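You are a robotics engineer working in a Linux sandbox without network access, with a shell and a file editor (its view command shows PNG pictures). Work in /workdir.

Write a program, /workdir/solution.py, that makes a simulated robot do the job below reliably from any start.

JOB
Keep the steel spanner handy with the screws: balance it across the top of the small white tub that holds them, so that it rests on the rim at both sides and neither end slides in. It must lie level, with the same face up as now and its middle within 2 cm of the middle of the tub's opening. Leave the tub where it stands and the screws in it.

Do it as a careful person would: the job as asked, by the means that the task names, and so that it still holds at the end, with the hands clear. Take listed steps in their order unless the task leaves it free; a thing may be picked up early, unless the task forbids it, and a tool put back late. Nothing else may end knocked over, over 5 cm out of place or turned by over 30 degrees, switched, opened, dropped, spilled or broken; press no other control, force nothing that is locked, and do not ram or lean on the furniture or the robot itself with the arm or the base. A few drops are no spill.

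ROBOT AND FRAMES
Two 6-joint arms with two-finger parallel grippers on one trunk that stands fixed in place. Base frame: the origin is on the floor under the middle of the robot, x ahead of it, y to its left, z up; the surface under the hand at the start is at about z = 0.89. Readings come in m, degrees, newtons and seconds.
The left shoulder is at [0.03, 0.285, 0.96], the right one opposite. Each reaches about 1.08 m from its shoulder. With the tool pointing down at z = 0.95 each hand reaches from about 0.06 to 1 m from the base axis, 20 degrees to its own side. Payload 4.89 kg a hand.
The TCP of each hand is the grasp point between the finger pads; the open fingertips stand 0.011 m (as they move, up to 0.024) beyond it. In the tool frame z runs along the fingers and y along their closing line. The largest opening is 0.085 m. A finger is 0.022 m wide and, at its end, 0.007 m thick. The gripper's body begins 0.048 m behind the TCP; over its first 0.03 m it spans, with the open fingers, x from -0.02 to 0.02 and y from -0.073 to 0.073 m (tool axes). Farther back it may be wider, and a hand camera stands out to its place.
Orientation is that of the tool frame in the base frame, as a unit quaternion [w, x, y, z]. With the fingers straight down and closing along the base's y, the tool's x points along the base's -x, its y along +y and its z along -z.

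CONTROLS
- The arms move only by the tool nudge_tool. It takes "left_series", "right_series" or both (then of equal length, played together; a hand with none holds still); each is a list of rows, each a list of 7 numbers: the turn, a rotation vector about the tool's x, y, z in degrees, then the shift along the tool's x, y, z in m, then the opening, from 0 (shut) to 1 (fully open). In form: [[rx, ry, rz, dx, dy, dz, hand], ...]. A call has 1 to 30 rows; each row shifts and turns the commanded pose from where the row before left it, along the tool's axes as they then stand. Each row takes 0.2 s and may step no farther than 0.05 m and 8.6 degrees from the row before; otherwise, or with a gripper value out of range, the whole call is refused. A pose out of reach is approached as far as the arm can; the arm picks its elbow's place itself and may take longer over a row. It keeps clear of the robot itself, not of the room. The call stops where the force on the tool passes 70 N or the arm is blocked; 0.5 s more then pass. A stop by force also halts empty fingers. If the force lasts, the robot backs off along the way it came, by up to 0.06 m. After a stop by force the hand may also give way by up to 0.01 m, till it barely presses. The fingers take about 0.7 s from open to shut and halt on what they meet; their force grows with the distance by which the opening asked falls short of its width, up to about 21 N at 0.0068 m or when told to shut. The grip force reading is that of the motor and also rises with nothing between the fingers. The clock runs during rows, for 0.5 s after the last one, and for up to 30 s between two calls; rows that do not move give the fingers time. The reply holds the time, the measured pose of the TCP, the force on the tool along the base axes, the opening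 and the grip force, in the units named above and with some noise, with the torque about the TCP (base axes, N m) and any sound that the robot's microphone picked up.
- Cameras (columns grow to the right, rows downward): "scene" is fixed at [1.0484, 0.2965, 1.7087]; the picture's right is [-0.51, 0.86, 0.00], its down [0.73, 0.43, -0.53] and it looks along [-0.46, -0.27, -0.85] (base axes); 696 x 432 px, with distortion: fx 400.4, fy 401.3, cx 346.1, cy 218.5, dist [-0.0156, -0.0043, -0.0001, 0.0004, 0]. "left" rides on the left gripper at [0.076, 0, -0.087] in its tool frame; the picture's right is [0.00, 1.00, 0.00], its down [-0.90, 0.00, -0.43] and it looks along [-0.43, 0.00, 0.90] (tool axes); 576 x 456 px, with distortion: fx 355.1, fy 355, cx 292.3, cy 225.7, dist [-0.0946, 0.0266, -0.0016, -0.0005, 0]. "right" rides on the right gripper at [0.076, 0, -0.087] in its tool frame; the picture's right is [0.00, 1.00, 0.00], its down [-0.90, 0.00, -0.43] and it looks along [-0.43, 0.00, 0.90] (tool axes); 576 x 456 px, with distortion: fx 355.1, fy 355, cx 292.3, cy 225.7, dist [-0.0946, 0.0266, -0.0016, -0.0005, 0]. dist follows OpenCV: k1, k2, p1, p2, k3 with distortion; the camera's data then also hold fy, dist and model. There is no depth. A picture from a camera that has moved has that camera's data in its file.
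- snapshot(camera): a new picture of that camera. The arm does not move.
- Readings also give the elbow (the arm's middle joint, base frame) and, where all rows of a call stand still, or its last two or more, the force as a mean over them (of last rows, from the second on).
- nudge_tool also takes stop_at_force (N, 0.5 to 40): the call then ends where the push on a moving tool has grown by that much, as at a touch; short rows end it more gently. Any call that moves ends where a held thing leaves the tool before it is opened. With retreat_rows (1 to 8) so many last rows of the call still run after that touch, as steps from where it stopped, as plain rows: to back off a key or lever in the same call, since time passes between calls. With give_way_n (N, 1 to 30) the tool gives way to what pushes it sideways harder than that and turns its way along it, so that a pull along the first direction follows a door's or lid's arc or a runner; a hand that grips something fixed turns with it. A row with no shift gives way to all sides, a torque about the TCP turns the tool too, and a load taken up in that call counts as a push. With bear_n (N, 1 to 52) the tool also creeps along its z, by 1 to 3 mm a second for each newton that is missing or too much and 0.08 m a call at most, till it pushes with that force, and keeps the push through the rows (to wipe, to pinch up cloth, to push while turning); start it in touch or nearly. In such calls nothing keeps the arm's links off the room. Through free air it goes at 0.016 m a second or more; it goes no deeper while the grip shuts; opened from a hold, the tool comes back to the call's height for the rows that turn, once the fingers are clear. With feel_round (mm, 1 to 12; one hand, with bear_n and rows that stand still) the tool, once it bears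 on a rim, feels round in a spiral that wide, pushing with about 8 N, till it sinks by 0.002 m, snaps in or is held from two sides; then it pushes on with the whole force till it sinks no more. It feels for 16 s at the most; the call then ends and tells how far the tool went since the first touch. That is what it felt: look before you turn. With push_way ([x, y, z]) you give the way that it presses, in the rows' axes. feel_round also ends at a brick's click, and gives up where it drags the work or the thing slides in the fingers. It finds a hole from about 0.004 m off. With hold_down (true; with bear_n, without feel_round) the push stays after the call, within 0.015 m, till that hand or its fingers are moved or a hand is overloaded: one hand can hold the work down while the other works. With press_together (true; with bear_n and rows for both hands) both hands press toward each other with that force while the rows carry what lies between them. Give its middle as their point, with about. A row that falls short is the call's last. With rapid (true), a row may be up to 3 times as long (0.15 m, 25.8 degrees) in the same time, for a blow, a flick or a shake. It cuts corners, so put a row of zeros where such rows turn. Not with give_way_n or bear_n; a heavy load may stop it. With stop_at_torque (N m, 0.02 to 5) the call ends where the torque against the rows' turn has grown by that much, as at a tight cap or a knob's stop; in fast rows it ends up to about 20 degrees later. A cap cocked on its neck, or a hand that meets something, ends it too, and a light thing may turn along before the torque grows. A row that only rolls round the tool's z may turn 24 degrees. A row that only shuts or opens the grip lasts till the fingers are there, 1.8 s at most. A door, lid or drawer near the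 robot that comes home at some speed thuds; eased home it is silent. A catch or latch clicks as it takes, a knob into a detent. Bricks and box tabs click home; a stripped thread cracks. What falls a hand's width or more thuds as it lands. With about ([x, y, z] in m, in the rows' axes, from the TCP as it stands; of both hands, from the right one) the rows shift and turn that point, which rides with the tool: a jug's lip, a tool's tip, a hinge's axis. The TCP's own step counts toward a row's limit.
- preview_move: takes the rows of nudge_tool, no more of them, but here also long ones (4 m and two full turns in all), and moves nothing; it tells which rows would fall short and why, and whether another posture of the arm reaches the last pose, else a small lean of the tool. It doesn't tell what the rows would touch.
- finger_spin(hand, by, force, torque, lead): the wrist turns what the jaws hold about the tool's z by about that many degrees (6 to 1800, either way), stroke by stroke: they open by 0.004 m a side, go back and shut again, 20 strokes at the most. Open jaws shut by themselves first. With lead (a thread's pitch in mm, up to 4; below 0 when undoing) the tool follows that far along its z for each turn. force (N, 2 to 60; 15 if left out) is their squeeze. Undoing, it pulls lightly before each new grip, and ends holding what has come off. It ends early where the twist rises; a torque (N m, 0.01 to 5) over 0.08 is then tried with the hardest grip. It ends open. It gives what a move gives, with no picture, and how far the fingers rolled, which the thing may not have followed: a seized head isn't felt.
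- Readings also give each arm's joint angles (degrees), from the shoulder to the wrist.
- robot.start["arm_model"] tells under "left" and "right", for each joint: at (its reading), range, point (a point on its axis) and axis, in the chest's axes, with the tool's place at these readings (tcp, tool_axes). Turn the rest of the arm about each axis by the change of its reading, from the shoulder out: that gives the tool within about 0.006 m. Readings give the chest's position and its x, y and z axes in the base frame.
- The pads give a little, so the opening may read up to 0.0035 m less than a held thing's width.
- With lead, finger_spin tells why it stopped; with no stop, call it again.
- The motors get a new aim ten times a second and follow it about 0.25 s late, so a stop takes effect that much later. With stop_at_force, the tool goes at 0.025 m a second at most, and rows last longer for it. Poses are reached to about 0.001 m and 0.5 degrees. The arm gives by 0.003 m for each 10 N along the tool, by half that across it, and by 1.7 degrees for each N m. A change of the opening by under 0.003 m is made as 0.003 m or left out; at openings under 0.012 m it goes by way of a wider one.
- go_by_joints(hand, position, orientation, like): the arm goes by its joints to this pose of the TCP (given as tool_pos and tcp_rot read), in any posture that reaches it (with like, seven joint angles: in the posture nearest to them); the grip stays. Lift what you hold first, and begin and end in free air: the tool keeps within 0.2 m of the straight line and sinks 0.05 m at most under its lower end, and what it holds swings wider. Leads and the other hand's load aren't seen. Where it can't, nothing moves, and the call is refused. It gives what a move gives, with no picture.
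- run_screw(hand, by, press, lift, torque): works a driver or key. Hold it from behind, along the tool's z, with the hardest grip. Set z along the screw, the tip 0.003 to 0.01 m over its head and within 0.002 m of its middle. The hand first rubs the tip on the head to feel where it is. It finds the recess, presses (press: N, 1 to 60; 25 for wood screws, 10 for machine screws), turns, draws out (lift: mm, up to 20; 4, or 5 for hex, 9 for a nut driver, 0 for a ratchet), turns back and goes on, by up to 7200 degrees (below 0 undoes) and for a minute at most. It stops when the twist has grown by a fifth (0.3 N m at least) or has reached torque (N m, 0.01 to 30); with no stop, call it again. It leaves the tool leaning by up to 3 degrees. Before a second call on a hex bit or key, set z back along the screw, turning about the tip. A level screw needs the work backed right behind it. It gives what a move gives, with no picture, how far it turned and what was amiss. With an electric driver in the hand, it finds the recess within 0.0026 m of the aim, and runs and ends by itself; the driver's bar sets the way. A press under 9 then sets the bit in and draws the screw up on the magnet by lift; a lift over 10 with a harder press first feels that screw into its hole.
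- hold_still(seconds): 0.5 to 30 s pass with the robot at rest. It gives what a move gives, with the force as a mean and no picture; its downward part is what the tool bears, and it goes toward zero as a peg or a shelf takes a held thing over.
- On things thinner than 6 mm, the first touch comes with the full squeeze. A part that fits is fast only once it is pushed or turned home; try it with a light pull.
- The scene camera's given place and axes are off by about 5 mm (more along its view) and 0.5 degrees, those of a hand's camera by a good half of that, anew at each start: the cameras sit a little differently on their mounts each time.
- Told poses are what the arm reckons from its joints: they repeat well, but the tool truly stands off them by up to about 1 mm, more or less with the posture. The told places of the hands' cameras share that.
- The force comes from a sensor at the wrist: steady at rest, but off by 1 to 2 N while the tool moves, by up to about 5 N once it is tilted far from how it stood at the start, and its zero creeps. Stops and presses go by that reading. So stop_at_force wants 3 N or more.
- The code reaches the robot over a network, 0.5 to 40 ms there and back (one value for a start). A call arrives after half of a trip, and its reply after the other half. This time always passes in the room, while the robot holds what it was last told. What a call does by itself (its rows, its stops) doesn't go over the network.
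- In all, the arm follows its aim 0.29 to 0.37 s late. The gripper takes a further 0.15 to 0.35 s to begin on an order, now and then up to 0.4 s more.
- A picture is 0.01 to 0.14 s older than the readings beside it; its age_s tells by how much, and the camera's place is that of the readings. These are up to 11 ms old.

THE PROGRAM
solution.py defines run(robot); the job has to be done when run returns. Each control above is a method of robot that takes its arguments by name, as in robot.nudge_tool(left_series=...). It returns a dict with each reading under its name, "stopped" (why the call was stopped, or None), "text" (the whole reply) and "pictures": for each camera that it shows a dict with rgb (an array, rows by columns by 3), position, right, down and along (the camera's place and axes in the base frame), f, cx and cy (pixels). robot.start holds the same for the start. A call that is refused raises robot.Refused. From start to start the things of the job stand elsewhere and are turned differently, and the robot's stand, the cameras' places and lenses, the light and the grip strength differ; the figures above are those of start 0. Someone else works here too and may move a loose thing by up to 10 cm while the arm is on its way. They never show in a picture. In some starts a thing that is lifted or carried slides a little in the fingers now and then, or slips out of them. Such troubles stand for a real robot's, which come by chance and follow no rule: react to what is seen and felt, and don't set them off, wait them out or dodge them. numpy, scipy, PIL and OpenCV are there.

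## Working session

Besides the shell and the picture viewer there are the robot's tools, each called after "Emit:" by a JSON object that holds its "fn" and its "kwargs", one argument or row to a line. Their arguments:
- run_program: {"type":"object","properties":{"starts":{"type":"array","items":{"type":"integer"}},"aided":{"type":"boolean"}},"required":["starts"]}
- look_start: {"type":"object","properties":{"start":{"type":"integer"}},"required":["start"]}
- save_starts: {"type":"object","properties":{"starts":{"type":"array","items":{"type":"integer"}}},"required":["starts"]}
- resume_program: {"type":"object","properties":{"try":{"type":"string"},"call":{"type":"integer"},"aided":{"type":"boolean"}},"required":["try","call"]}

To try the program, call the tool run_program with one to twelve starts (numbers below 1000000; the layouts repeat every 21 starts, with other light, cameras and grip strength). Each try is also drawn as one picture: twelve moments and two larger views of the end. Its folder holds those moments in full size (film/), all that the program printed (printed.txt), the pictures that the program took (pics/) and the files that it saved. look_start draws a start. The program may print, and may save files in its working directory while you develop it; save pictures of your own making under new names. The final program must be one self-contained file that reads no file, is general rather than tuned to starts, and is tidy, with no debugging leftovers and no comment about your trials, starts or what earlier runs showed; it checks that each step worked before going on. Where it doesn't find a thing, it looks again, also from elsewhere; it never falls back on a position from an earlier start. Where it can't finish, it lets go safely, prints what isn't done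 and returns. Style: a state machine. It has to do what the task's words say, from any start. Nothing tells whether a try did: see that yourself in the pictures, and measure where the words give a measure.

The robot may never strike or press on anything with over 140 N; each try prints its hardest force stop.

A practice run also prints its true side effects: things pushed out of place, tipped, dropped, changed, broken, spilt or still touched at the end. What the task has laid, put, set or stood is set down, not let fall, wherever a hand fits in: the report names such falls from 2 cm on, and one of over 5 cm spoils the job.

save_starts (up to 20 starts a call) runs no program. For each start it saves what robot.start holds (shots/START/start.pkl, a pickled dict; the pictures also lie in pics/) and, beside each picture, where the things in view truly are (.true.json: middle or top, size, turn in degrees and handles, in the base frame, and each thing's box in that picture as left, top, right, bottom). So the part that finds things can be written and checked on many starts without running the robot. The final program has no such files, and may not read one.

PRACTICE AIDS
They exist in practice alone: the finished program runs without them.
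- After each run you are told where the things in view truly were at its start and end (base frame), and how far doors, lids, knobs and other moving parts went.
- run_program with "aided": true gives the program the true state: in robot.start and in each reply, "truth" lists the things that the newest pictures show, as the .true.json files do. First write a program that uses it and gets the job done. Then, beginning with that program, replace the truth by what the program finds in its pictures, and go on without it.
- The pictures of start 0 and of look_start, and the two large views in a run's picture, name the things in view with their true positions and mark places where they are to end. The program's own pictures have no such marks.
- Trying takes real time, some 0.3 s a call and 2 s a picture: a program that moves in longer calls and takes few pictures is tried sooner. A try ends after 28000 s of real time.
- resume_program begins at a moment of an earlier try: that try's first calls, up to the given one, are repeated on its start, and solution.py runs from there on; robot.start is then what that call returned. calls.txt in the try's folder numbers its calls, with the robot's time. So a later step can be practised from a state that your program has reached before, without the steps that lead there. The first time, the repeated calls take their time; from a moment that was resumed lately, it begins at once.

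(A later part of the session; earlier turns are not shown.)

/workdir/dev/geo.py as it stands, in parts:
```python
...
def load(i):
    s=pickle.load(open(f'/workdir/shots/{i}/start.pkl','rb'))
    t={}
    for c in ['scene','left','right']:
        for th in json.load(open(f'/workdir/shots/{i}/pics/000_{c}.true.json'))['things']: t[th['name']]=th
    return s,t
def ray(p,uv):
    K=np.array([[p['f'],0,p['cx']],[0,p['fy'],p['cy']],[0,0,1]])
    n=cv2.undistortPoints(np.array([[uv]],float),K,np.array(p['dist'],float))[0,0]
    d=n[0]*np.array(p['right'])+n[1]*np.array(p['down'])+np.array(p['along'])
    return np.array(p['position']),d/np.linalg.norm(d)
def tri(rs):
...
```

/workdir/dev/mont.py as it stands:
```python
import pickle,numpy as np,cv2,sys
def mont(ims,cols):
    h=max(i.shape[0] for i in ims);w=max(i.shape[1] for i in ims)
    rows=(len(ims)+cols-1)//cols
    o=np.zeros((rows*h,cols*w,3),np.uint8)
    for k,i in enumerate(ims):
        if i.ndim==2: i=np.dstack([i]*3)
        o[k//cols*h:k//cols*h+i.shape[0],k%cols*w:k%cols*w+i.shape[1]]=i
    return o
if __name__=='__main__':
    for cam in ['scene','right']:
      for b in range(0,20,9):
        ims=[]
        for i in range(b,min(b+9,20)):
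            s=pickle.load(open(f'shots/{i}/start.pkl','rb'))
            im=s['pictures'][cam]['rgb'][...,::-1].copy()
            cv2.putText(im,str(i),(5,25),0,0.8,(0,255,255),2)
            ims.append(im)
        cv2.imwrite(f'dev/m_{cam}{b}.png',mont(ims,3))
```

View /workdir/dev/r.png

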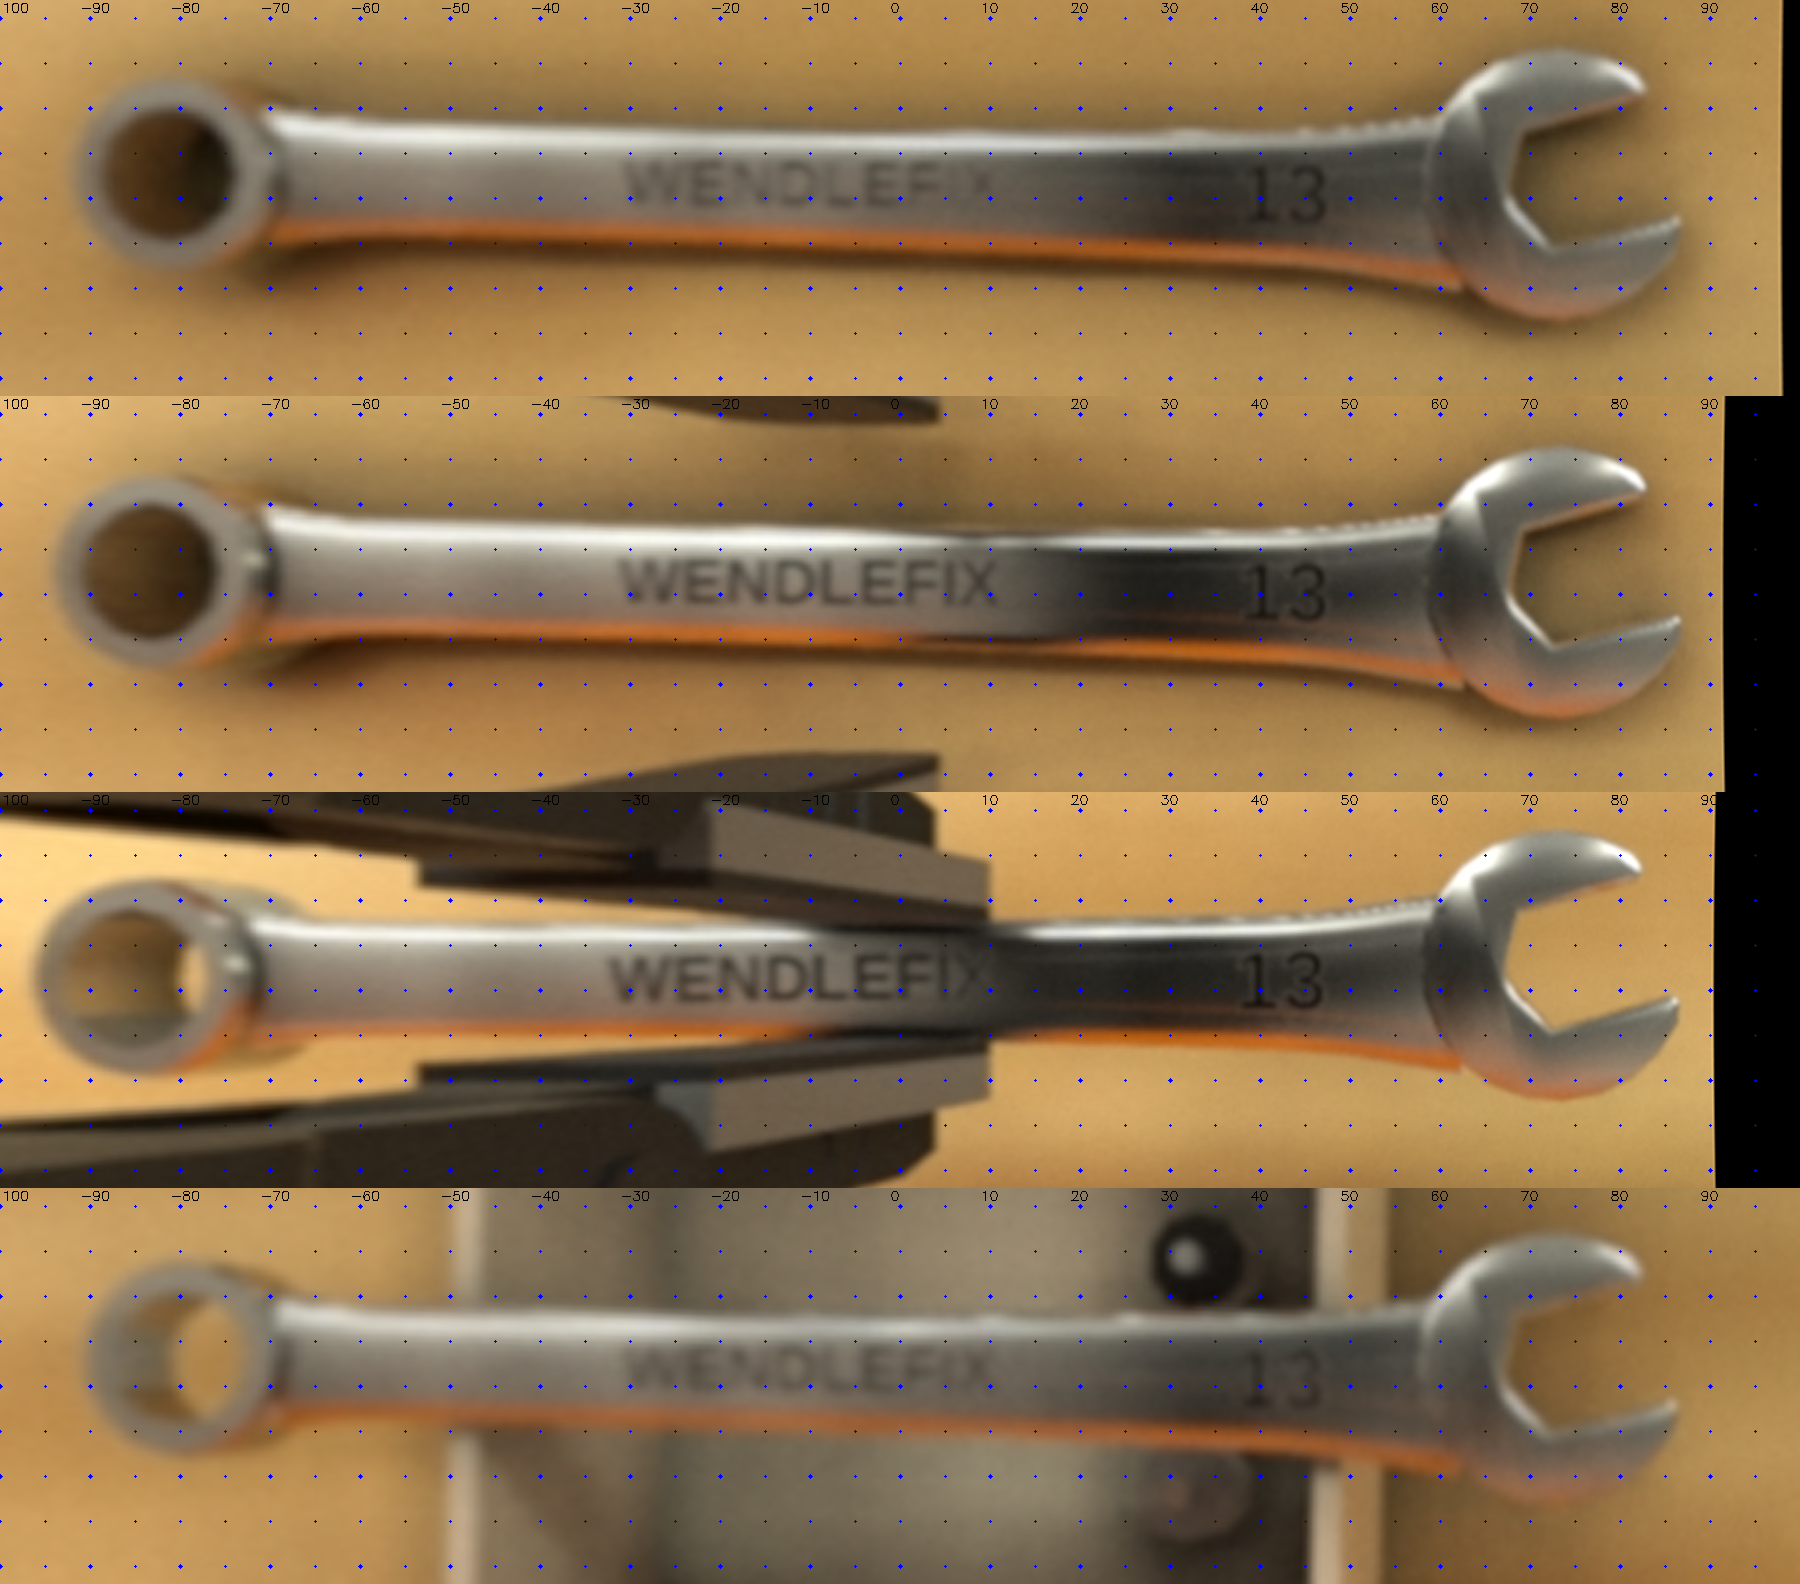

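```bash
cd /workdir; cat > dev/p1_head.py <<'E'
"""Balance the spanner across the rim of the screw tub.

Both things are found by fitting their outlines to the edges in the pictures: roughly with the
scene camera, exactly with a hand's camera. A state machine (class Job) picks the spanner up by
its shaft, lays it across the narrow way of the tub, and checks the result before it leaves.
"""
import itertools
from dataclasses import dataclass, replace

import cv2
import numpy as np
from scipy.spatial.transform import Rotation

UP = np.array([0.0, 0.0, 1.0])

# The things, in m. A spanner's pose is that of the middle of its shaft, x toward the open end.
# A tub's pose is that of the middle of its opening, x along its length.
DESK_Z = 0.89
TUB_HALF = np.array([0.065, 0.050])
TUB_HEIGHT = 0.045
TUB_WALL = 0.003
SPANNER_HALF = 0.087
SHAFT_WIDTH = 0.0135
SHAFT_OVER_DESK = 0.004
SHAFT_OVER_RIM = 0.002

E
cat > dev/p2_vision.py <<'E'

# ---------------------------------------------------------------------------------------------
# Geometry
# ---------------------------------------------------------------------------------------------

def turn(yaw=0.0, pitch=0.0, roll=0.0):
    """Rotation matrix from angles in degrees."""
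    return Rotation.from_euler("ZYX", [yaw, pitch, roll], degrees=True).as_matrix()


@dataclass(frozen=True)
class Pose:
    pos: np.ndarray
    rot: np.ndarray

    def __matmul__(self, other):
        return Pose(self.pos + self.rot @ other.pos, self.rot @ other.rot)

    def inverse(self):
        return Pose(-self.rot.T @ self.pos, self.rot.T)

    def apply(self, points):
        return np.asarray(points) @ self.rot.T + self.pos

    def shifted(self, shift):
        return Pose(self.pos + shift, self.rot)

    def at_height(self, z):
        return Pose(np.array([self.pos[0], self.pos[1], z]), self.rot)

    def toward(self, other, share):
        swing = Rotation.from_matrix(self.rot.T @ other.rot).as_rotvec()
        return Pose(self.pos + share * (other.pos - self.pos),
                    self.rot @ Rotation.from_rotvec(share * swing).as_matrix())

    def gap(self, other):
        """Distance to the other pose as seen from above."""
        return float(np.linalg.norm((other.pos - self.pos)[:2]))

    def angle(self, other):
        return float(np.degrees(Rotation.from_matrix(self.rot.T @ other.rot).magnitude()))

    @property
    def yaw(self):
        return float(np.degrees(np.arctan2(self.rot[1, 0], self.rot[0, 0])))

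    @property
    def pitch(self):
        return float(np.degrees(-np.arcsin(np.clip(self.rot[2, 0], -1, 1))))


# ---------------------------------------------------------------------------------------------
# Outlines
# ---------------------------------------------------------------------------------------------

class Outline:
    """Points along a thing's edges, in parts that all have to show in a picture.

    lines: (part, corners in m). With signed, the picture gets paler to each line's right.
    """

    def __init__(self, lines, spacing, signed):
        points, tangents, parts = [], [], []
        for part, corners in lines:
            corners = np.asarray(corners, float)
            for a, b in zip(corners[:-1], corners[1:]):
                length = np.linalg.norm(b - a)
                count = max(1, round(length / spacing))
                points += [a + (b - a) * (i + 0.5) / count for i in range(count)]
                tangents += [(b - a) / length] * count
                parts += [part] * count
        self.points, self.tangents = np.array(points), np.array(tangents)
        self.parts = np.array(parts)
        self.members = (self.parts[:, None] == np.unique(self.parts)).astype(np.float32)
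        self.signed = signed


def spanner_outline(face):
    """face is 1 where the open jaw points to the left of the shaft, -1 where to the right."""
    circle = np.radians(np.arange(0, 361, 20))
    ring = [(-77.5 + 10 * np.cos(a), 10 * np.sin(a), 3.5) for a in circle[3:-3]]
    bore = [(-77.5 + 7 * np.cos(a), 7 * np.sin(a), 4.5) for a in circle]
    shaft = [(-66, 7.0), (-55, 6.6), (20, 6.6), (40, 7.1), (50, 8.0), (59, 9.3)]
    short_jaw = [(59.7, 9.3), (62.2, 12.9), (66.7, 15.7), (72.8, 16.8), (77.8, 16), (82, 13.2)]
    mouth = [(82, 11.6), (68.6, 8.1), (67.1, 0.1), (72.4, -5.8), (86.1, -1.8)]
    long_jaw = [(86.6, -4.3), (83.9, -8.8), (78.9, -12.1), (73.3, -13.3), (67.8, -12.4),
                (62.8, -9.7)]
    lines = [(0, ring), (0, bore),
             (1, [(x, y, 0) for x, y in shaft]), (2, [(x, -y, 0) for x, y in shaft]),
             (3, [(x, y, 1) for x, y in short_jaw]), (3, [(x, y, 1) for x, y in long_jaw]),
             (4, [(x, y, 2) for x, y in mouth])]
    return Outline([(part, np.array(line) * [1e-3, 1e-3 * face, 1e-3]) for part, line in lines],
                   spacing=0.0035, signed=False)


def rim_outline():
    corners = np.array([(1, 1), (-1, 1), (-1, -1), (1, -1), (1, 1)])
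    inner = np.c_[corners * (TUB_HALF - TUB_WALL), np.zeros(5)]
    outer = np.c_[corners * TUB_HALF, np.zeros(5)]
    lines = [(i, inner[i:i + 2]) for i in range(4)] + [(i, outer[i:i + 2][::-1]) for i in range(4)]
    return Outline(lines, spacing=0.007, signed=True)


SPANNER = {face: spanner_outline(face) for face in (1, -1)}
RIM = rim_outline()


# ---------------------------------------------------------------------------------------------
# Pictures
# ---------------------------------------------------------------------------------------------

def sample(image, pixels):
    """Bilinear look-up at pixels of any shape (..., 2); zero outside the image."""
    flat = pixels.reshape(-1, 2).astype(np.float32)
    grid = np.pad(flat, ((0, -len(flat) % 1024), (0, 0))).reshape(-1, 1024, 2)
    values = cv2.remap(image, grid, None, cv2.INTER_LINEAR)
    channels = image.shape[2:]
    return values.reshape(-1, *channels)[:len(flat)].reshape(*pixels.shape[:-1], *channels)


def gradients(image):
    return (cv2.Scharr(image, cv2.CV_32F, 1, 0, scale=1 / 32),
            cv2.Scharr(image, cv2.CV_32F, 0, 1, scale=1 / 32))


def edge_evidence(gx, gy, nx, ny, signed, faint):
    """Strength of the change along the normal n, and from 0 to 1 how clear an edge that is.

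    Signed edges are judged by the blue channel, where white stands out best from wood.
    """
    across, along = gx * nx + gy * ny, gy * nx - gx * ny
    if signed:
        across, along = np.maximum(across[..., 2], 0) ** 2, along[..., 2] ** 2
    else:
        across, along = (across ** 2).mean(-1), (along ** 2).mean(-1)
    return np.sqrt(across), across / (across + 6 * along + faint ** 2)


class View:
    """One picture with its camera. For a hand's camera, give the tool's pose and the opening."""

    FAINT = 0.035

    def __init__(self, picture, tool=None, width=None):
        self.eye = np.array(picture["position"], float)
        self.axes = np.array([picture["right"], picture["down"], picture["along"]], float)
        self.focal = np.array([picture["f"], picture.get("fy", picture["f"])])
        self.centre = np.array([picture["cx"], picture["cy"]])
        self.lens = np.array(picture.get("dist", np.zeros(5)), float)
        rgb = cv2.GaussianBlur(np.asarray(picture["rgb"], np.float32), (0, 0), 0.7)
        self.image = np.log(rgb + np.float32(0.2 * rgb.mean() + 1))
        self.gx, self.gy = gradients(self.image)
        self.clear = np.zeros(rgb.shape[:2], np.float32)
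        self.clear[2:-2, 2:-2] = 1
        if tool is not None:
            self.hide_fingers(tool, width)

    def hide_fingers(self, tool, width):
        tip, inner = fingertip_reach(width), width / 2
        boxes = [((-0.011, 0.011), (inner, inner + 0.013), (tip - 0.05, tip)),
                 ((-0.02, 0.02), (inner + 0.002, inner + 0.04), (-0.06, tip - 0.046))]
        for box, side in itertools.product(boxes, (1, -1)):
            corners = np.array(list(itertools.product(*box))) * [1, side, 1]
            pixels, _ = self.project(tool.apply(corners))
            cv2.fillConvexPoly(self.clear, cv2.convexHull(pixels.round().astype(np.int32)), 0)

    def project(self, points):
        """Pixels of the points, and whether each is in front of the camera."""
        local = (points - self.eye) @ self.axes.T
        depth = np.maximum(local[..., 2], 0.01)
        x, y = np.clip(local[..., 0] / depth, -2, 2), np.clip(local[..., 1] / depth, -2, 2)
        k1, k2, p1, p2, k3 = self.lens
        r = np.minimum(x * x + y * y, 1.6)
        gain = 1 + r * (k1 + r * (k2 + r * k3))
        bent = np.stack([x * gain + 2 * p1 * x * y + p2 * (r + 2 * x * x),
                         y * gain + 2 * p2 * x * y + p1 * (r + 2 * y * y)], -1)
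        return bent * self.focal + self.centre, local[..., 2] > 0.01

    def locate(self, points):
        """Pixels of the points, and whether the picture shows each."""
        pixels, ahead = self.project(points)
        return pixels, ahead & (sample(self.clear, pixels) > 0.99)

    def pixel_size(self, point):
        return max(float((point - self.eye) @ self.axes[2]), 0.03) / self.focal[0]

    def trace(self, points, tangents):
        """Pixels of outline points, the normals there in the picture, and which are seen."""
        pixels, seen = self.locate(points)
        way = self.project(points + 1e-3 * tangents)[0] - pixels
        way /= np.linalg.norm(way, axis=-1, keepdims=True) + 1e-9
        return pixels, np.stack([-way[..., 1], way[..., 0]], -1), seen

    def edges(self, pixels, normals, offsets, signed):
        """edge_evidence at each of the offsets (in pixels) along each normal."""
        normals = normals[..., None, :].astype(np.float32)
        spots = pixels[..., None, :] + offsets[:, None] * normals
        return edge_evidence(sample(self.gx, spots), sample(self.gy, spots),
                             normals[..., :1], normals[..., 1:], signed, self.FAINT)

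    def from_above(self, area, z, cell):
        """The picture laid out on the level z over area (low and high corner), as [x, y]."""
        xs, ys = (np.arange(low, high, cell) for low, high in zip(*area))
        grid = np.stack(np.meshgrid(xs, ys, [z], indexing="ij"), -1)[:, :, 0]
        pixels, seen = self.locate(grid)
        image = self.image
        if seen.any():
            blur = 0.4 * cell / self.pixel_size(grid[seen].mean(0))
            image = cv2.GaussianBlur(image, (0, 0), blur) if blur > 0.6 else image
        return grid, sample(image, pixels), seen


# ---------------------------------------------------------------------------------------------
# Finding things
# ---------------------------------------------------------------------------------------------

@dataclass(frozen=True)
class Sighting:
    pose: Pose
    score: float
    face: int = 1


def around(pose, radius):
    return pose.pos[:2] - radius, pose.pos[:2] + radius


def level_guesses(view, outline, area, z, yaws, count):
    """The most likely poses of a level outline whose middle lies in the area, at height z."""
    cell, ways = 0.002, 24
    pad = int(np.linalg.norm(outline.points, axis=1).max() / cell) + 2
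    grid, image, seen = view.from_above((area[0] - pad * cell, area[1] + pad * cell), z, cell)
    seen = cv2.erode(seen.astype(np.uint8), np.ones((3, 3))) > 0
    gy, gx = gradients(image)
    planes = []
    for way in np.arange(ways) * 2 * np.pi / ways:
        _, clear = edge_evidence(gx, gy, np.float32(np.cos(way)), np.float32(np.sin(way)),
                                 outline.signed, 1.5 * View.FAINT)
        clear = np.where(seen, clear, np.float32(0.2))
        planes.append((127 * (clear + cv2.dilate(clear, np.ones((3, 3))))).astype(np.uint16))
    grid = grid[pad:-pad, pad:-pad]
    rows, columns = grid.shape[:2]
    best, best_yaw = np.zeros((2, rows, columns), np.float32)
    for yaw in yaws:
        cells = np.round((outline.points @ turn(yaw).T)[:, :2] / cell).astype(int) + pad
        tangents = outline.tangents @ turn(yaw).T
        normals = np.round(np.arctan2(-tangents[:, 0], tangents[:, 1]) * ways / (2 * np.pi))
        sums = np.zeros((outline.members.shape[1], rows, columns), np.uint16)
        for (i, j), way, part in zip(cells, normals.astype(int), outline.parts):
            sums[part] += planes[way][i:i + rows, j:j + columns]
        score = sums.prod(0, dtype=np.float32)
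        best_yaw[score > best] = yaw
        best = np.maximum(best, score)
    peaks = np.argwhere((best >= cv2.dilate(best, np.ones((5, 5)))) & (best > 0))
    peaks = peaks[np.argsort(-best[tuple(peaks.T)])[:count]]
    return [Pose(grid[i, j], turn(best_yaw[i, j])) for i, j in peaks]


def outline_scores(view, outline, positions, rotations, slack):
    """From 0 to 1, how well the picture shows the outline, for many poses at once."""
    turned = rotations.transpose(0, 2, 1)
    pixels, normals, seen = view.trace(outline.points @ turned + positions[:, None],
                                       outline.tangents @ turned)
    reach = max(slack / view.pixel_size(positions.mean(0)), 0.5)
    offsets = np.linspace(-reach, reach, 2 * int(np.ceil(reach / 2)) + 1)
    clear = view.edges(pixels, normals, offsets, outline.signed)[1].max(-1)
    weights = np.where(seen, 1.0, 0.15)
    parts = (np.where(seen, clear, 0.3) * weights) @ outline.members / (weights @ outline.members)
    return np.exp(np.log(parts + 1e-3).mean(-1)) * np.minimum(seen.mean(-1) / 0.45, 1)


def outline_score(view, outline, pose):
    return float(outline_scores(view, outline, pose.pos[None], pose.rot[None], 0.0005)[0])


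def fit_outline(views, outline, guess, height_play=0.005, pitch_play=1.0, roll_play=0.5):
    """Pull the outline onto the nearest edges. The plays tell how far the guess may be off."""
    plays = np.array([0.02, 0.02, height_play, *np.radians([roll_play, pitch_play, 10])])

    def posed(change):
        return Pose(guess.pos + change[:3], guess.rot @ Rotation.from_rotvec(change[3:]).as_matrix())

    change = np.zeros(6)
    for slack in (0.004, 0.003, 0.002, 0.0015, 0.001, 0.001):
        pose = posed(change)
        trials = np.array([posed(change + 1e-4 * axis).apply(outline.points) for axis in np.eye(6)])
        slopes, misses = [np.diag(1 / plays)], [-change / plays]
        for view in views:
            pixels, normals, seen = view.trace(pose.apply(outline.points),
                                               outline.tangents @ pose.rot.T)
            reach = max(slack / view.pixel_size(pose.pos), 1.2)
            offsets = np.linspace(-1.5 * reach, 1.5 * reach, 41)
            strength, clear = view.edges(pixels, normals, offsets, outline.signed)
            crest = np.zeros(strength.shape, bool)
            crest[:, 1:-1] = strength[:, 1:-1] >= np.maximum(strength[:, :-2], strength[:, 2:])
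            merit = crest * clear * np.sqrt(strength) * np.exp(-0.5 * (offsets / reach) ** 2)
            pick = merit.argmax(1)
            miss = offsets[pick]
            trust = seen * (crest * clear)[np.arange(len(pick)), pick]
            weight = np.sqrt(trust / (1 + (2 * miss / reach) ** 2)) / 2
            slope = ((view.project(trials)[0] - pixels) * normals).sum(-1).T / 1e-4
            slopes.append(slope * weight[:, None])
            misses.append(miss * weight)
        change = change + np.linalg.lstsq(np.vstack(slopes), np.hstack(misses), rcond=None)[0]
    return posed(change)


def fingertip_reach(width):
    """How far the fingertips stand beyond the TCP at this opening."""
    return float(np.interp(width, [0.0135, 0.034, 0.06, 0.085], [0.024, 0.0232, 0.019, 0.011]))
E
cat > dev/t_scene.py <<'E'
import sys,time;sys.path.insert(0,'/workdir/dev')
exec(open('/workdir/dev/p1_head.py').read()+open('/workdir/dev/p2_vision.py').read())
from geo import load
area=(np.array([0.4,-0.5]),np.array([1.1,0.5]))
for i in range(40):
    s,t=load(i);v=View(s['pictures']['scene']);o=f'{i} '
    for name,ol,z,yaws in [('spanner',SPANNER[1],.894,np.arange(0,360,3)+1),('screw tub',RIM,.935,np.arange(0,180,3))]:
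        t0=time.time()
        G=level_guesses(v,ol,area,z,yaws,10)
        F=[fit_outline([v],ol,g) for g in G];S=np.array([outline_score(v,ol,f) for f in F])
        k=S.argmax();c=np.array(t[name]['centre'])
        d=np.array([f.gap(F[k]) for f in F]);per=360 if name=='spanner' else 180
        o+=f"| k{k} e={np.round((F[k].pos-[*c[:2],z])*1000)} dy={(F[k].yaw-t[name]['yaw']+per/2)%per-per/2:.0f} s={S[k]:.2f} near={max(S[(d>.006)&(d<.04)],default=0):.2f} far={max(S[d>=.04],default=0):.2f} {time.time()-t0:.1f}s"
    print(o)
E
python3 dev/t_scene.py
```

```text
0 | k0 e=[ 5.  2. -0.] dy=-2 s=0.84 near=0.00 far=0.61 0.8s| k0 e=[ 5. -2. -1.] dy=-0 s=0.90 near=0.37 far=0.28 0.3s
1 | k0 e=[ 2. -5. -0.] dy=-1 s=0.76 near=0.00 far=0.50 0.7s| k0 e=[ 3. -7.  0.] dy=-1 s=0.76 near=0.41 far=0.08 0.3s
2 | k0 e=[-6. -6. -0.] dy=-2 s=0.70 near=0.46 far=0.43 0.7s| k0 e=[-3. -6.  2.] dy=0 s=0.92 near=0.45 far=0.25 0.3s
3 | k0 e=[ 4.  5. -1.] dy=-2 s=0.71 near=0.00 far=0.53 0.7s| k0 e=[ 6.  2. -1.] dy=-1 s=0.88 near=0.37 far=0.25 0.3s
4 | k0 e=[-2. -0. -1.] dy=-0 s=0.74 near=0.49 far=0.64 0.7s| k0 e=[-6. -6. -1.] dy=0 s=0.63 near=0.40 far=0.21 0.3s
5 | k0 e=[10. -3. -1.] dy=-2 s=0.74 near=0.00 far=0.69 0.7s| k0 e=[ 9. -5.  0.] dy=-0 s=0.74 near=0.43 far=0.28 0.3s
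6 | k0 e=[-1.  0. -1.] dy=-0 s=0.80 near=0.29 far=0.46 0.7s| k0 e=[-3. -2. -1.] dy=-0 s=0.87 near=0.40 far=0.17 0.3s
7 | k0 e=[ -6. -11.  -0.] dy=-2 s=0.82 near=0.53 far=0.47 0.7s| k0 e=[-2. -6.  1.] dy=-0 s=0.90 near=0.40 far=0.34 0.3s
8 | k0 e=[-3. -5. -1.] dy=-0 s=0.82 near=0.00 far=0.61 0.7s| k0 e=[-4. -9. -2.] dy=-0 s=0.61 near=0.32 far=0.27 0.3s
9 | k0 e=[-0.  6. -1.] dy=-0 s=0.84 near=0.00 far=0.69 0.9s| k0 e=[-2.  2.  0.] dy=1 s=0.73 near=0.42 far=0.30 0.4s
10 | k0 e=[-7.  4. -1.] dy=-1 s=0.86 near=0.00 far=0.46 0.9s| k0 e=[-6.  2. -1.] dy=0 s=0.92 near=0.49 far=0.33 0.3s
11 | k0 e=[ 4.  4. -1.] dy=-1 s=0.84 near=0.00 far=0.40 0.9s| k0 e=[4. 3. 0.] dy=-0 s=0.93 near=0.43 far=0.30 0.3s
12 | k0 e=[-10. -12.   0.] dy=-0 s=0.76 near=0.00 far=0.49 0.6s| k0 e=[-8. -7.  1.] dy=-0 s=0.79 near=0.42 far=0.30 0.3s
13 | k0 e=[-2.  7. -1.] dy=-2 s=0.84 near=0.44 far=0.56 0.9s| k0 e=[-3.  4. -1.] dy=-1 s=0.86 near=0.39 far=0.24 0.3s
14 | k2 e=[193. 232.   0.] dy=85 s=0.70 near=0.69 far=0.69 0.7s| k0 e=[ -3. -10.   1.] dy=-0 s=0.65 near=0.35 far=0.27 0.3s
15 | k0 e=[-7. -4. -1.] dy=-0 s=0.86 near=0.00 far=0.60 0.7s| k0 e=[-8. -5. -1.] dy=0 s=0.89 near=0.44 far=0.23 0.3s
16 | k0 e=[ 9. -4. -1.] dy=0 s=0.88 near=0.47 far=0.50 0.7s| k0 e=[ 8. -4.  0.] dy=0 s=0.89 near=0.50 far=0.32 0.3s
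17 | k0 e=[-5. -6. -1.] dy=-1 s=0.79 near=0.39 far=0.51 0.7s| k0 e=[ -5. -10.  -4.] dy=-1 s=0.86 near=0.26 far=0.37 0.3s
18 | k0 e=[ -6. -13.  -0.] dy=-1 s=0.83 near=0.48 far=0.44 0.8s| k0 e=[ -6. -10.   2.] dy=0 s=0.88 near=0.42 far=0.25 0.3s
19 | k0 e=[-5. 12. -1.] dy=-0 s=0.73 near=0.42 far=0.44 0.9s| k0 e=[-5.  8.  1.] dy=0 s=0.53 near=0.34 far=0.24 0.3s
20 | k0 e=[-1. -5. -0.] dy=-1 s=0.84 near=0.00 far=0.46 0.8s| k0 e=[2. 0. 4.] dy=-0 s=0.87 near=0.38 far=0.34 0.3s
21 | k0 e=[-16.  -9.  -1.] dy=-2 s=0.78 near=0.00 far=0.47 0.8s| k0 e=[-13.  -6.   1.] dy=0 s=0.83 near=0.42 far=0.17 0.3s
22 | k0 e=[-3.  7. -1.] dy=-1 s=0.89 near=0.43 far=0.55 0.8s| k0 e=[-2.  4.  1.] dy=-1 s=0.74 near=0.48 far=0.23 0.3s
23 | k0 e=[ 2.  1. -0.] dy=-1 s=0.90 near=0.00 far=0.53 0.8s| k0 e=[ 3. -1.  3.] dy=-0 s=0.76 near=0.51 far=0.25 0.3s
24 | k0 e=[  1. -12.  -1.] dy=-0 s=0.81 near=0.00 far=0.35 0.8s| k0 e=[ 1. -6.  3.] dy=0 s=0.94 near=0.44 far=0.28 0.3s
25 | k0 e=[ 6. -4. -1.] dy=-0 s=0.81 near=0.48 far=0.58 0.8s| k0 e=[ 6. -7. -1.] dy=-0 s=0.86 near=0.32 far=0.23 0.3s
26 | k0 e=[-0. -6. -0.] dy=-1 s=0.79 near=0.00 far=0.45 0.8s| k0 e=[ 4. -4.  4.] dy=-0 s=0.90 near=0.47 far=0.26 0.3s
27 | k0 e=[-4. 11. -0.] dy=-0 s=0.75 near=0.00 far=0.71 0.9s| k0 e=[-2.  7.  2.] dy=-0 s=0.64 near=0.38 far=0.41 0.3s
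28 | k0 e=[ 0.  0. -1.] dy=-1 s=0.81 near=0.00 far=0.60 0.9s| k0 e=[-1. -6. -1.] dy=-0 s=0.68 near=0.48 far=0.31 0.3s
29 | k0 e=[ 3. -9. -1.] dy=-2 s=0.79 near=0.00 far=0.49 0.8s| k0 e=[  5. -11.  -1.] dy=-1 s=0.86 near=0.42 far=0.30 0.3s
30 | k0 e=[ 4.  1. -1.] dy=-0 s=0.81 near=0.00 far=0.62 0.8s| k0 e=[ 2. -1.  0.] dy=0 s=0.50 near=0.28 far=0.30 0.3s
31 | k0 e=[ 4. -6. -2.] dy=-1 s=0.81 near=0.43 far=0.62 0.8s| k0 e=[  2. -10.  -2.] dy=1 s=0.77 near=0.44 far=0.25 0.3s
32 | k0 e=[-3. -4. -1.] dy=-2 s=0.82 near=0.00 far=0.59 0.8s| k0 e=[-4. -6. -1.] dy=0 s=0.87 near=0.48 far=0.31 0.3s
33 | k0 e=[-5. -5. -0.] dy=-0 s=0.76 near=0.00 far=0.46 0.9s| k0 e=[-4. -2.  1.] dy=-0 s=0.78 near=0.37 far=0.26 0.3s
34 | k0 e=[2. 2. 0.] dy=-1 s=0.81 near=0.44 far=0.47 0.8s| k0 e=[-1.  3. -1.] dy=-1 s=0.85 near=0.46 far=0.31 0.3s
35 | k0 e=[  2. -10.  -1.] dy=-1 s=0.73 near=0.00 far=0.55 0.8s| k0 e=[  3. -10.  -2.] dy=1 s=0.75 near=0.51 far=0.32 0.3s
36 | k0 e=[-8. -2. -1.] dy=0 s=0.77 near=0.00 far=0.66 1.0s| k0 e=[-14.  -7.   0.] dy=-0 s=0.77 near=0.39 far=0.28 0.4s
37 | k0 e=[-2. -5. -1.] dy=-0 s=0.74 near=0.00 far=0.68 1.0s| k0 e=[-3. -8.  0.] dy=-0 s=0.76 near=0.51 far=0.26 0.4s
38 | k0 e=[ -6. -10.  -1.] dy=0 s=0.83 near=0.39 far=0.37 1.0s| k0 e=[-5. -5.  3.] dy=-0 s=0.91 near=0.40 far=0.32 0.3s
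39 | k0 e=[5. 8. 0.] dy=-1 s=0.85 near=0.00 far=0.65 0.7s| k0 e=[6. 9. 4.] dy=0 s=0.63 near=0.46 far=0.25 0.3s
```

```bash
cd /workdir; python3 - <<'E'
s=open('dev/p2_vision.py').read()
a=s.index('    def from_above(');b=s.index('# ----',a)
s=s[:a]+'''    def laid_out(self, points, cell):
        """The picture at a grid of points that lie cell apart, and which of them are seen."""
        pixels, seen = self.locate(points)
        blur = 0.4 * cell / self.pixel_size(points[seen].mean(0)) if seen.any() else 0
        image = cv2.GaussianBlur(self.image, (0, 0), blur) if blur > 0.6 else self.image
        return sample(image, pixels), seen

    def bare_desk(self, points, tub):
        """Whether each point shows the colour of the desk around the tub, and whether it is seen."""
        nearby = [tub.pos + turn(yaw) @ [radius, 0, -TUB_HEIGHT]
                  for yaw in range(0, 360, 10) for radius in (0.11, 0.13, 0.15)]
        known_pixels, known = self.locate(np.array(nearby))
        pixels, seen = self.locate(points)
        if known.sum() < 20:
            return np.zeros_like(seen), np.zeros_like(seen)
        wood = np.median(sample(self.image, known_pixels[known]), axis=0)
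        unlike = sample(self.image, pixels) - wood
        shade = unlike.mean(-1)
        tint = np.linalg.norm(unlike - shade[..., None], axis=-1)
        alike = (tint < 0.03 + 0.36 * np.linalg.norm(wood - wood.mean())) & (abs(shade) < 0.6)
        return alike & seen, seen


'''+s[b:]
a=s.index('def around(');b=s.index('def fit_outline(')
s=s[:a]+'''def level(x, y, z):
    return Pose(np.array([x, y, z]), np.eye(3))


def sweep(view, outline, plane, half, yaws, count):
    """The likeliest sightings of an outline that lies in the plane, within half of its origin."""
    cell, ways = 0.002, 24
    pad = int(np.linalg.norm(outline.points, axis=1).max() / cell) + 2
    xs, ys = (cell * np.arange(-round(h / cell) - pad, round(h / cell) + pad + 1) for h in half)
    grid = plane.apply(np.stack(np.meshgrid(xs, ys, [0], indexing="ij"), -1)[:, :, 0])
    image, seen = view.laid_out(grid, cell)
    seen = cv2.erode(seen.astype(np.uint8), np.ones((3, 3))) > 0
    gy, gx = gradients(image)
    layers = []
    for way in np.arange(ways) * 2 * np.pi / ways:
        _, clear = edge_evidence(gx, gy, np.float32(np.cos(way)), np.float32(np.sin(way)),
                                 outline.signed, 1.5 * View.FAINT)
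        clear = np.where(seen, clear, np.float32(0.2))
        layers.append((127 * (clear + cv2.dilate(clear, np.ones((3, 3))))).astype(np.uint16))
    grid = grid[pad:-pad, pad:-pad]
    rows, columns = grid.shape[:2]
    sizes = 254.0 * outline.members.sum(0)
    best, best_yaw = np.zeros((2, rows, columns), np.float32)
    for yaw in yaws:
        rot = turn(yaw)
        cells = np.round((outline.points @ rot.T)[:, :2] / cell).astype(int) + pad
        tangents = outline.tangents @ rot.T
        normals = np.round(np.arctan2(-tangents[:, 0], tangents[:, 1]) * ways / (2 * np.pi))
        sums = np.zeros((len(sizes), rows, columns), np.uint16)
        for i, j, way, part in np.c_[cells, normals.astype(int), outline.parts].tolist():
            sums[part] += layers[way][i:i + rows, j:j + columns]
        score = sums.prod(0, dtype=np.float32)
        best_yaw[score > best] = yaw
        best = np.maximum(best, score)
    best = (best / sizes.prod()) ** (1 / len(sizes))
    peaks = np.argwhere(best >= cv2.dilate(best, np.ones((5, 5))))
    peaks = peaks[np.argsort(-best[tuple(peaks.T)])[:count]]
    return [Sighting(Pose(grid[i, j], plane.rot @ turn(best_yaw[i, j])), float(best[i, j]))
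            for i, j in peaks]


def outline_score(view, outline, pose):
    """From 0 to 1, how well the picture shows every part of the outline at this pose."""
    pixels, normals, seen = view.trace(pose.apply(outline.points), outline.tangents @ pose.rot.T)
    reach = max(0.0005 / view.pixel_size(pose.pos), 0.5)
    clear = view.edges(pixels, normals, np.linspace(-reach, reach, 3), outline.signed)[1].max(-1)
    weights = np.where(seen, 1.0, 0.15)
    parts = (np.where(seen, clear, 0.3) * weights) @ outline.members / (weights @ outline.members)
    return float(np.exp(np.log(parts + 1e-3).mean()) * min(seen.mean() / 0.45, 1))


'''+s[b:]
open('dev/p2_vision.py','w').write(s)
E
cat > dev/t_mask.py <<'E'
import sys,time;sys.path.insert(0,'/workdir/dev')
exec(open('/workdir/dev/p1_head.py').read()+open('/workdir/dev/p2_vision.py').read())
from geo import load
from mont import mont
ims=[]
for i in range(40):
    s,t=load(i);v=View(s['pictures']['scene'])
    tub=level(*t['screw tub']['centre'][:2],.935)
    g=np.stack(np.meshgrid(np.arange(.4,1.2,.004),np.arange(-.45,.45,.004),[.89],indexing='ij'),-1)[:,:,0]
    m,seen=v.bare_desk(g,tub)
    im=sample(s['pictures']['scene']['rgb'],v.project(g)[0])[...,::-1].copy()
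    im[~m]=im[~m]//2+np.array([100,0,0],np.uint8)
    cv2.putText(im,str(i),(5,18),0,0.6,(0,255,255),2);ims.append(im)
cv2.imwrite('dev/r.png',mont(ims,8))
E
python3 dev/t_mask.py
```

```text
(no output)
```

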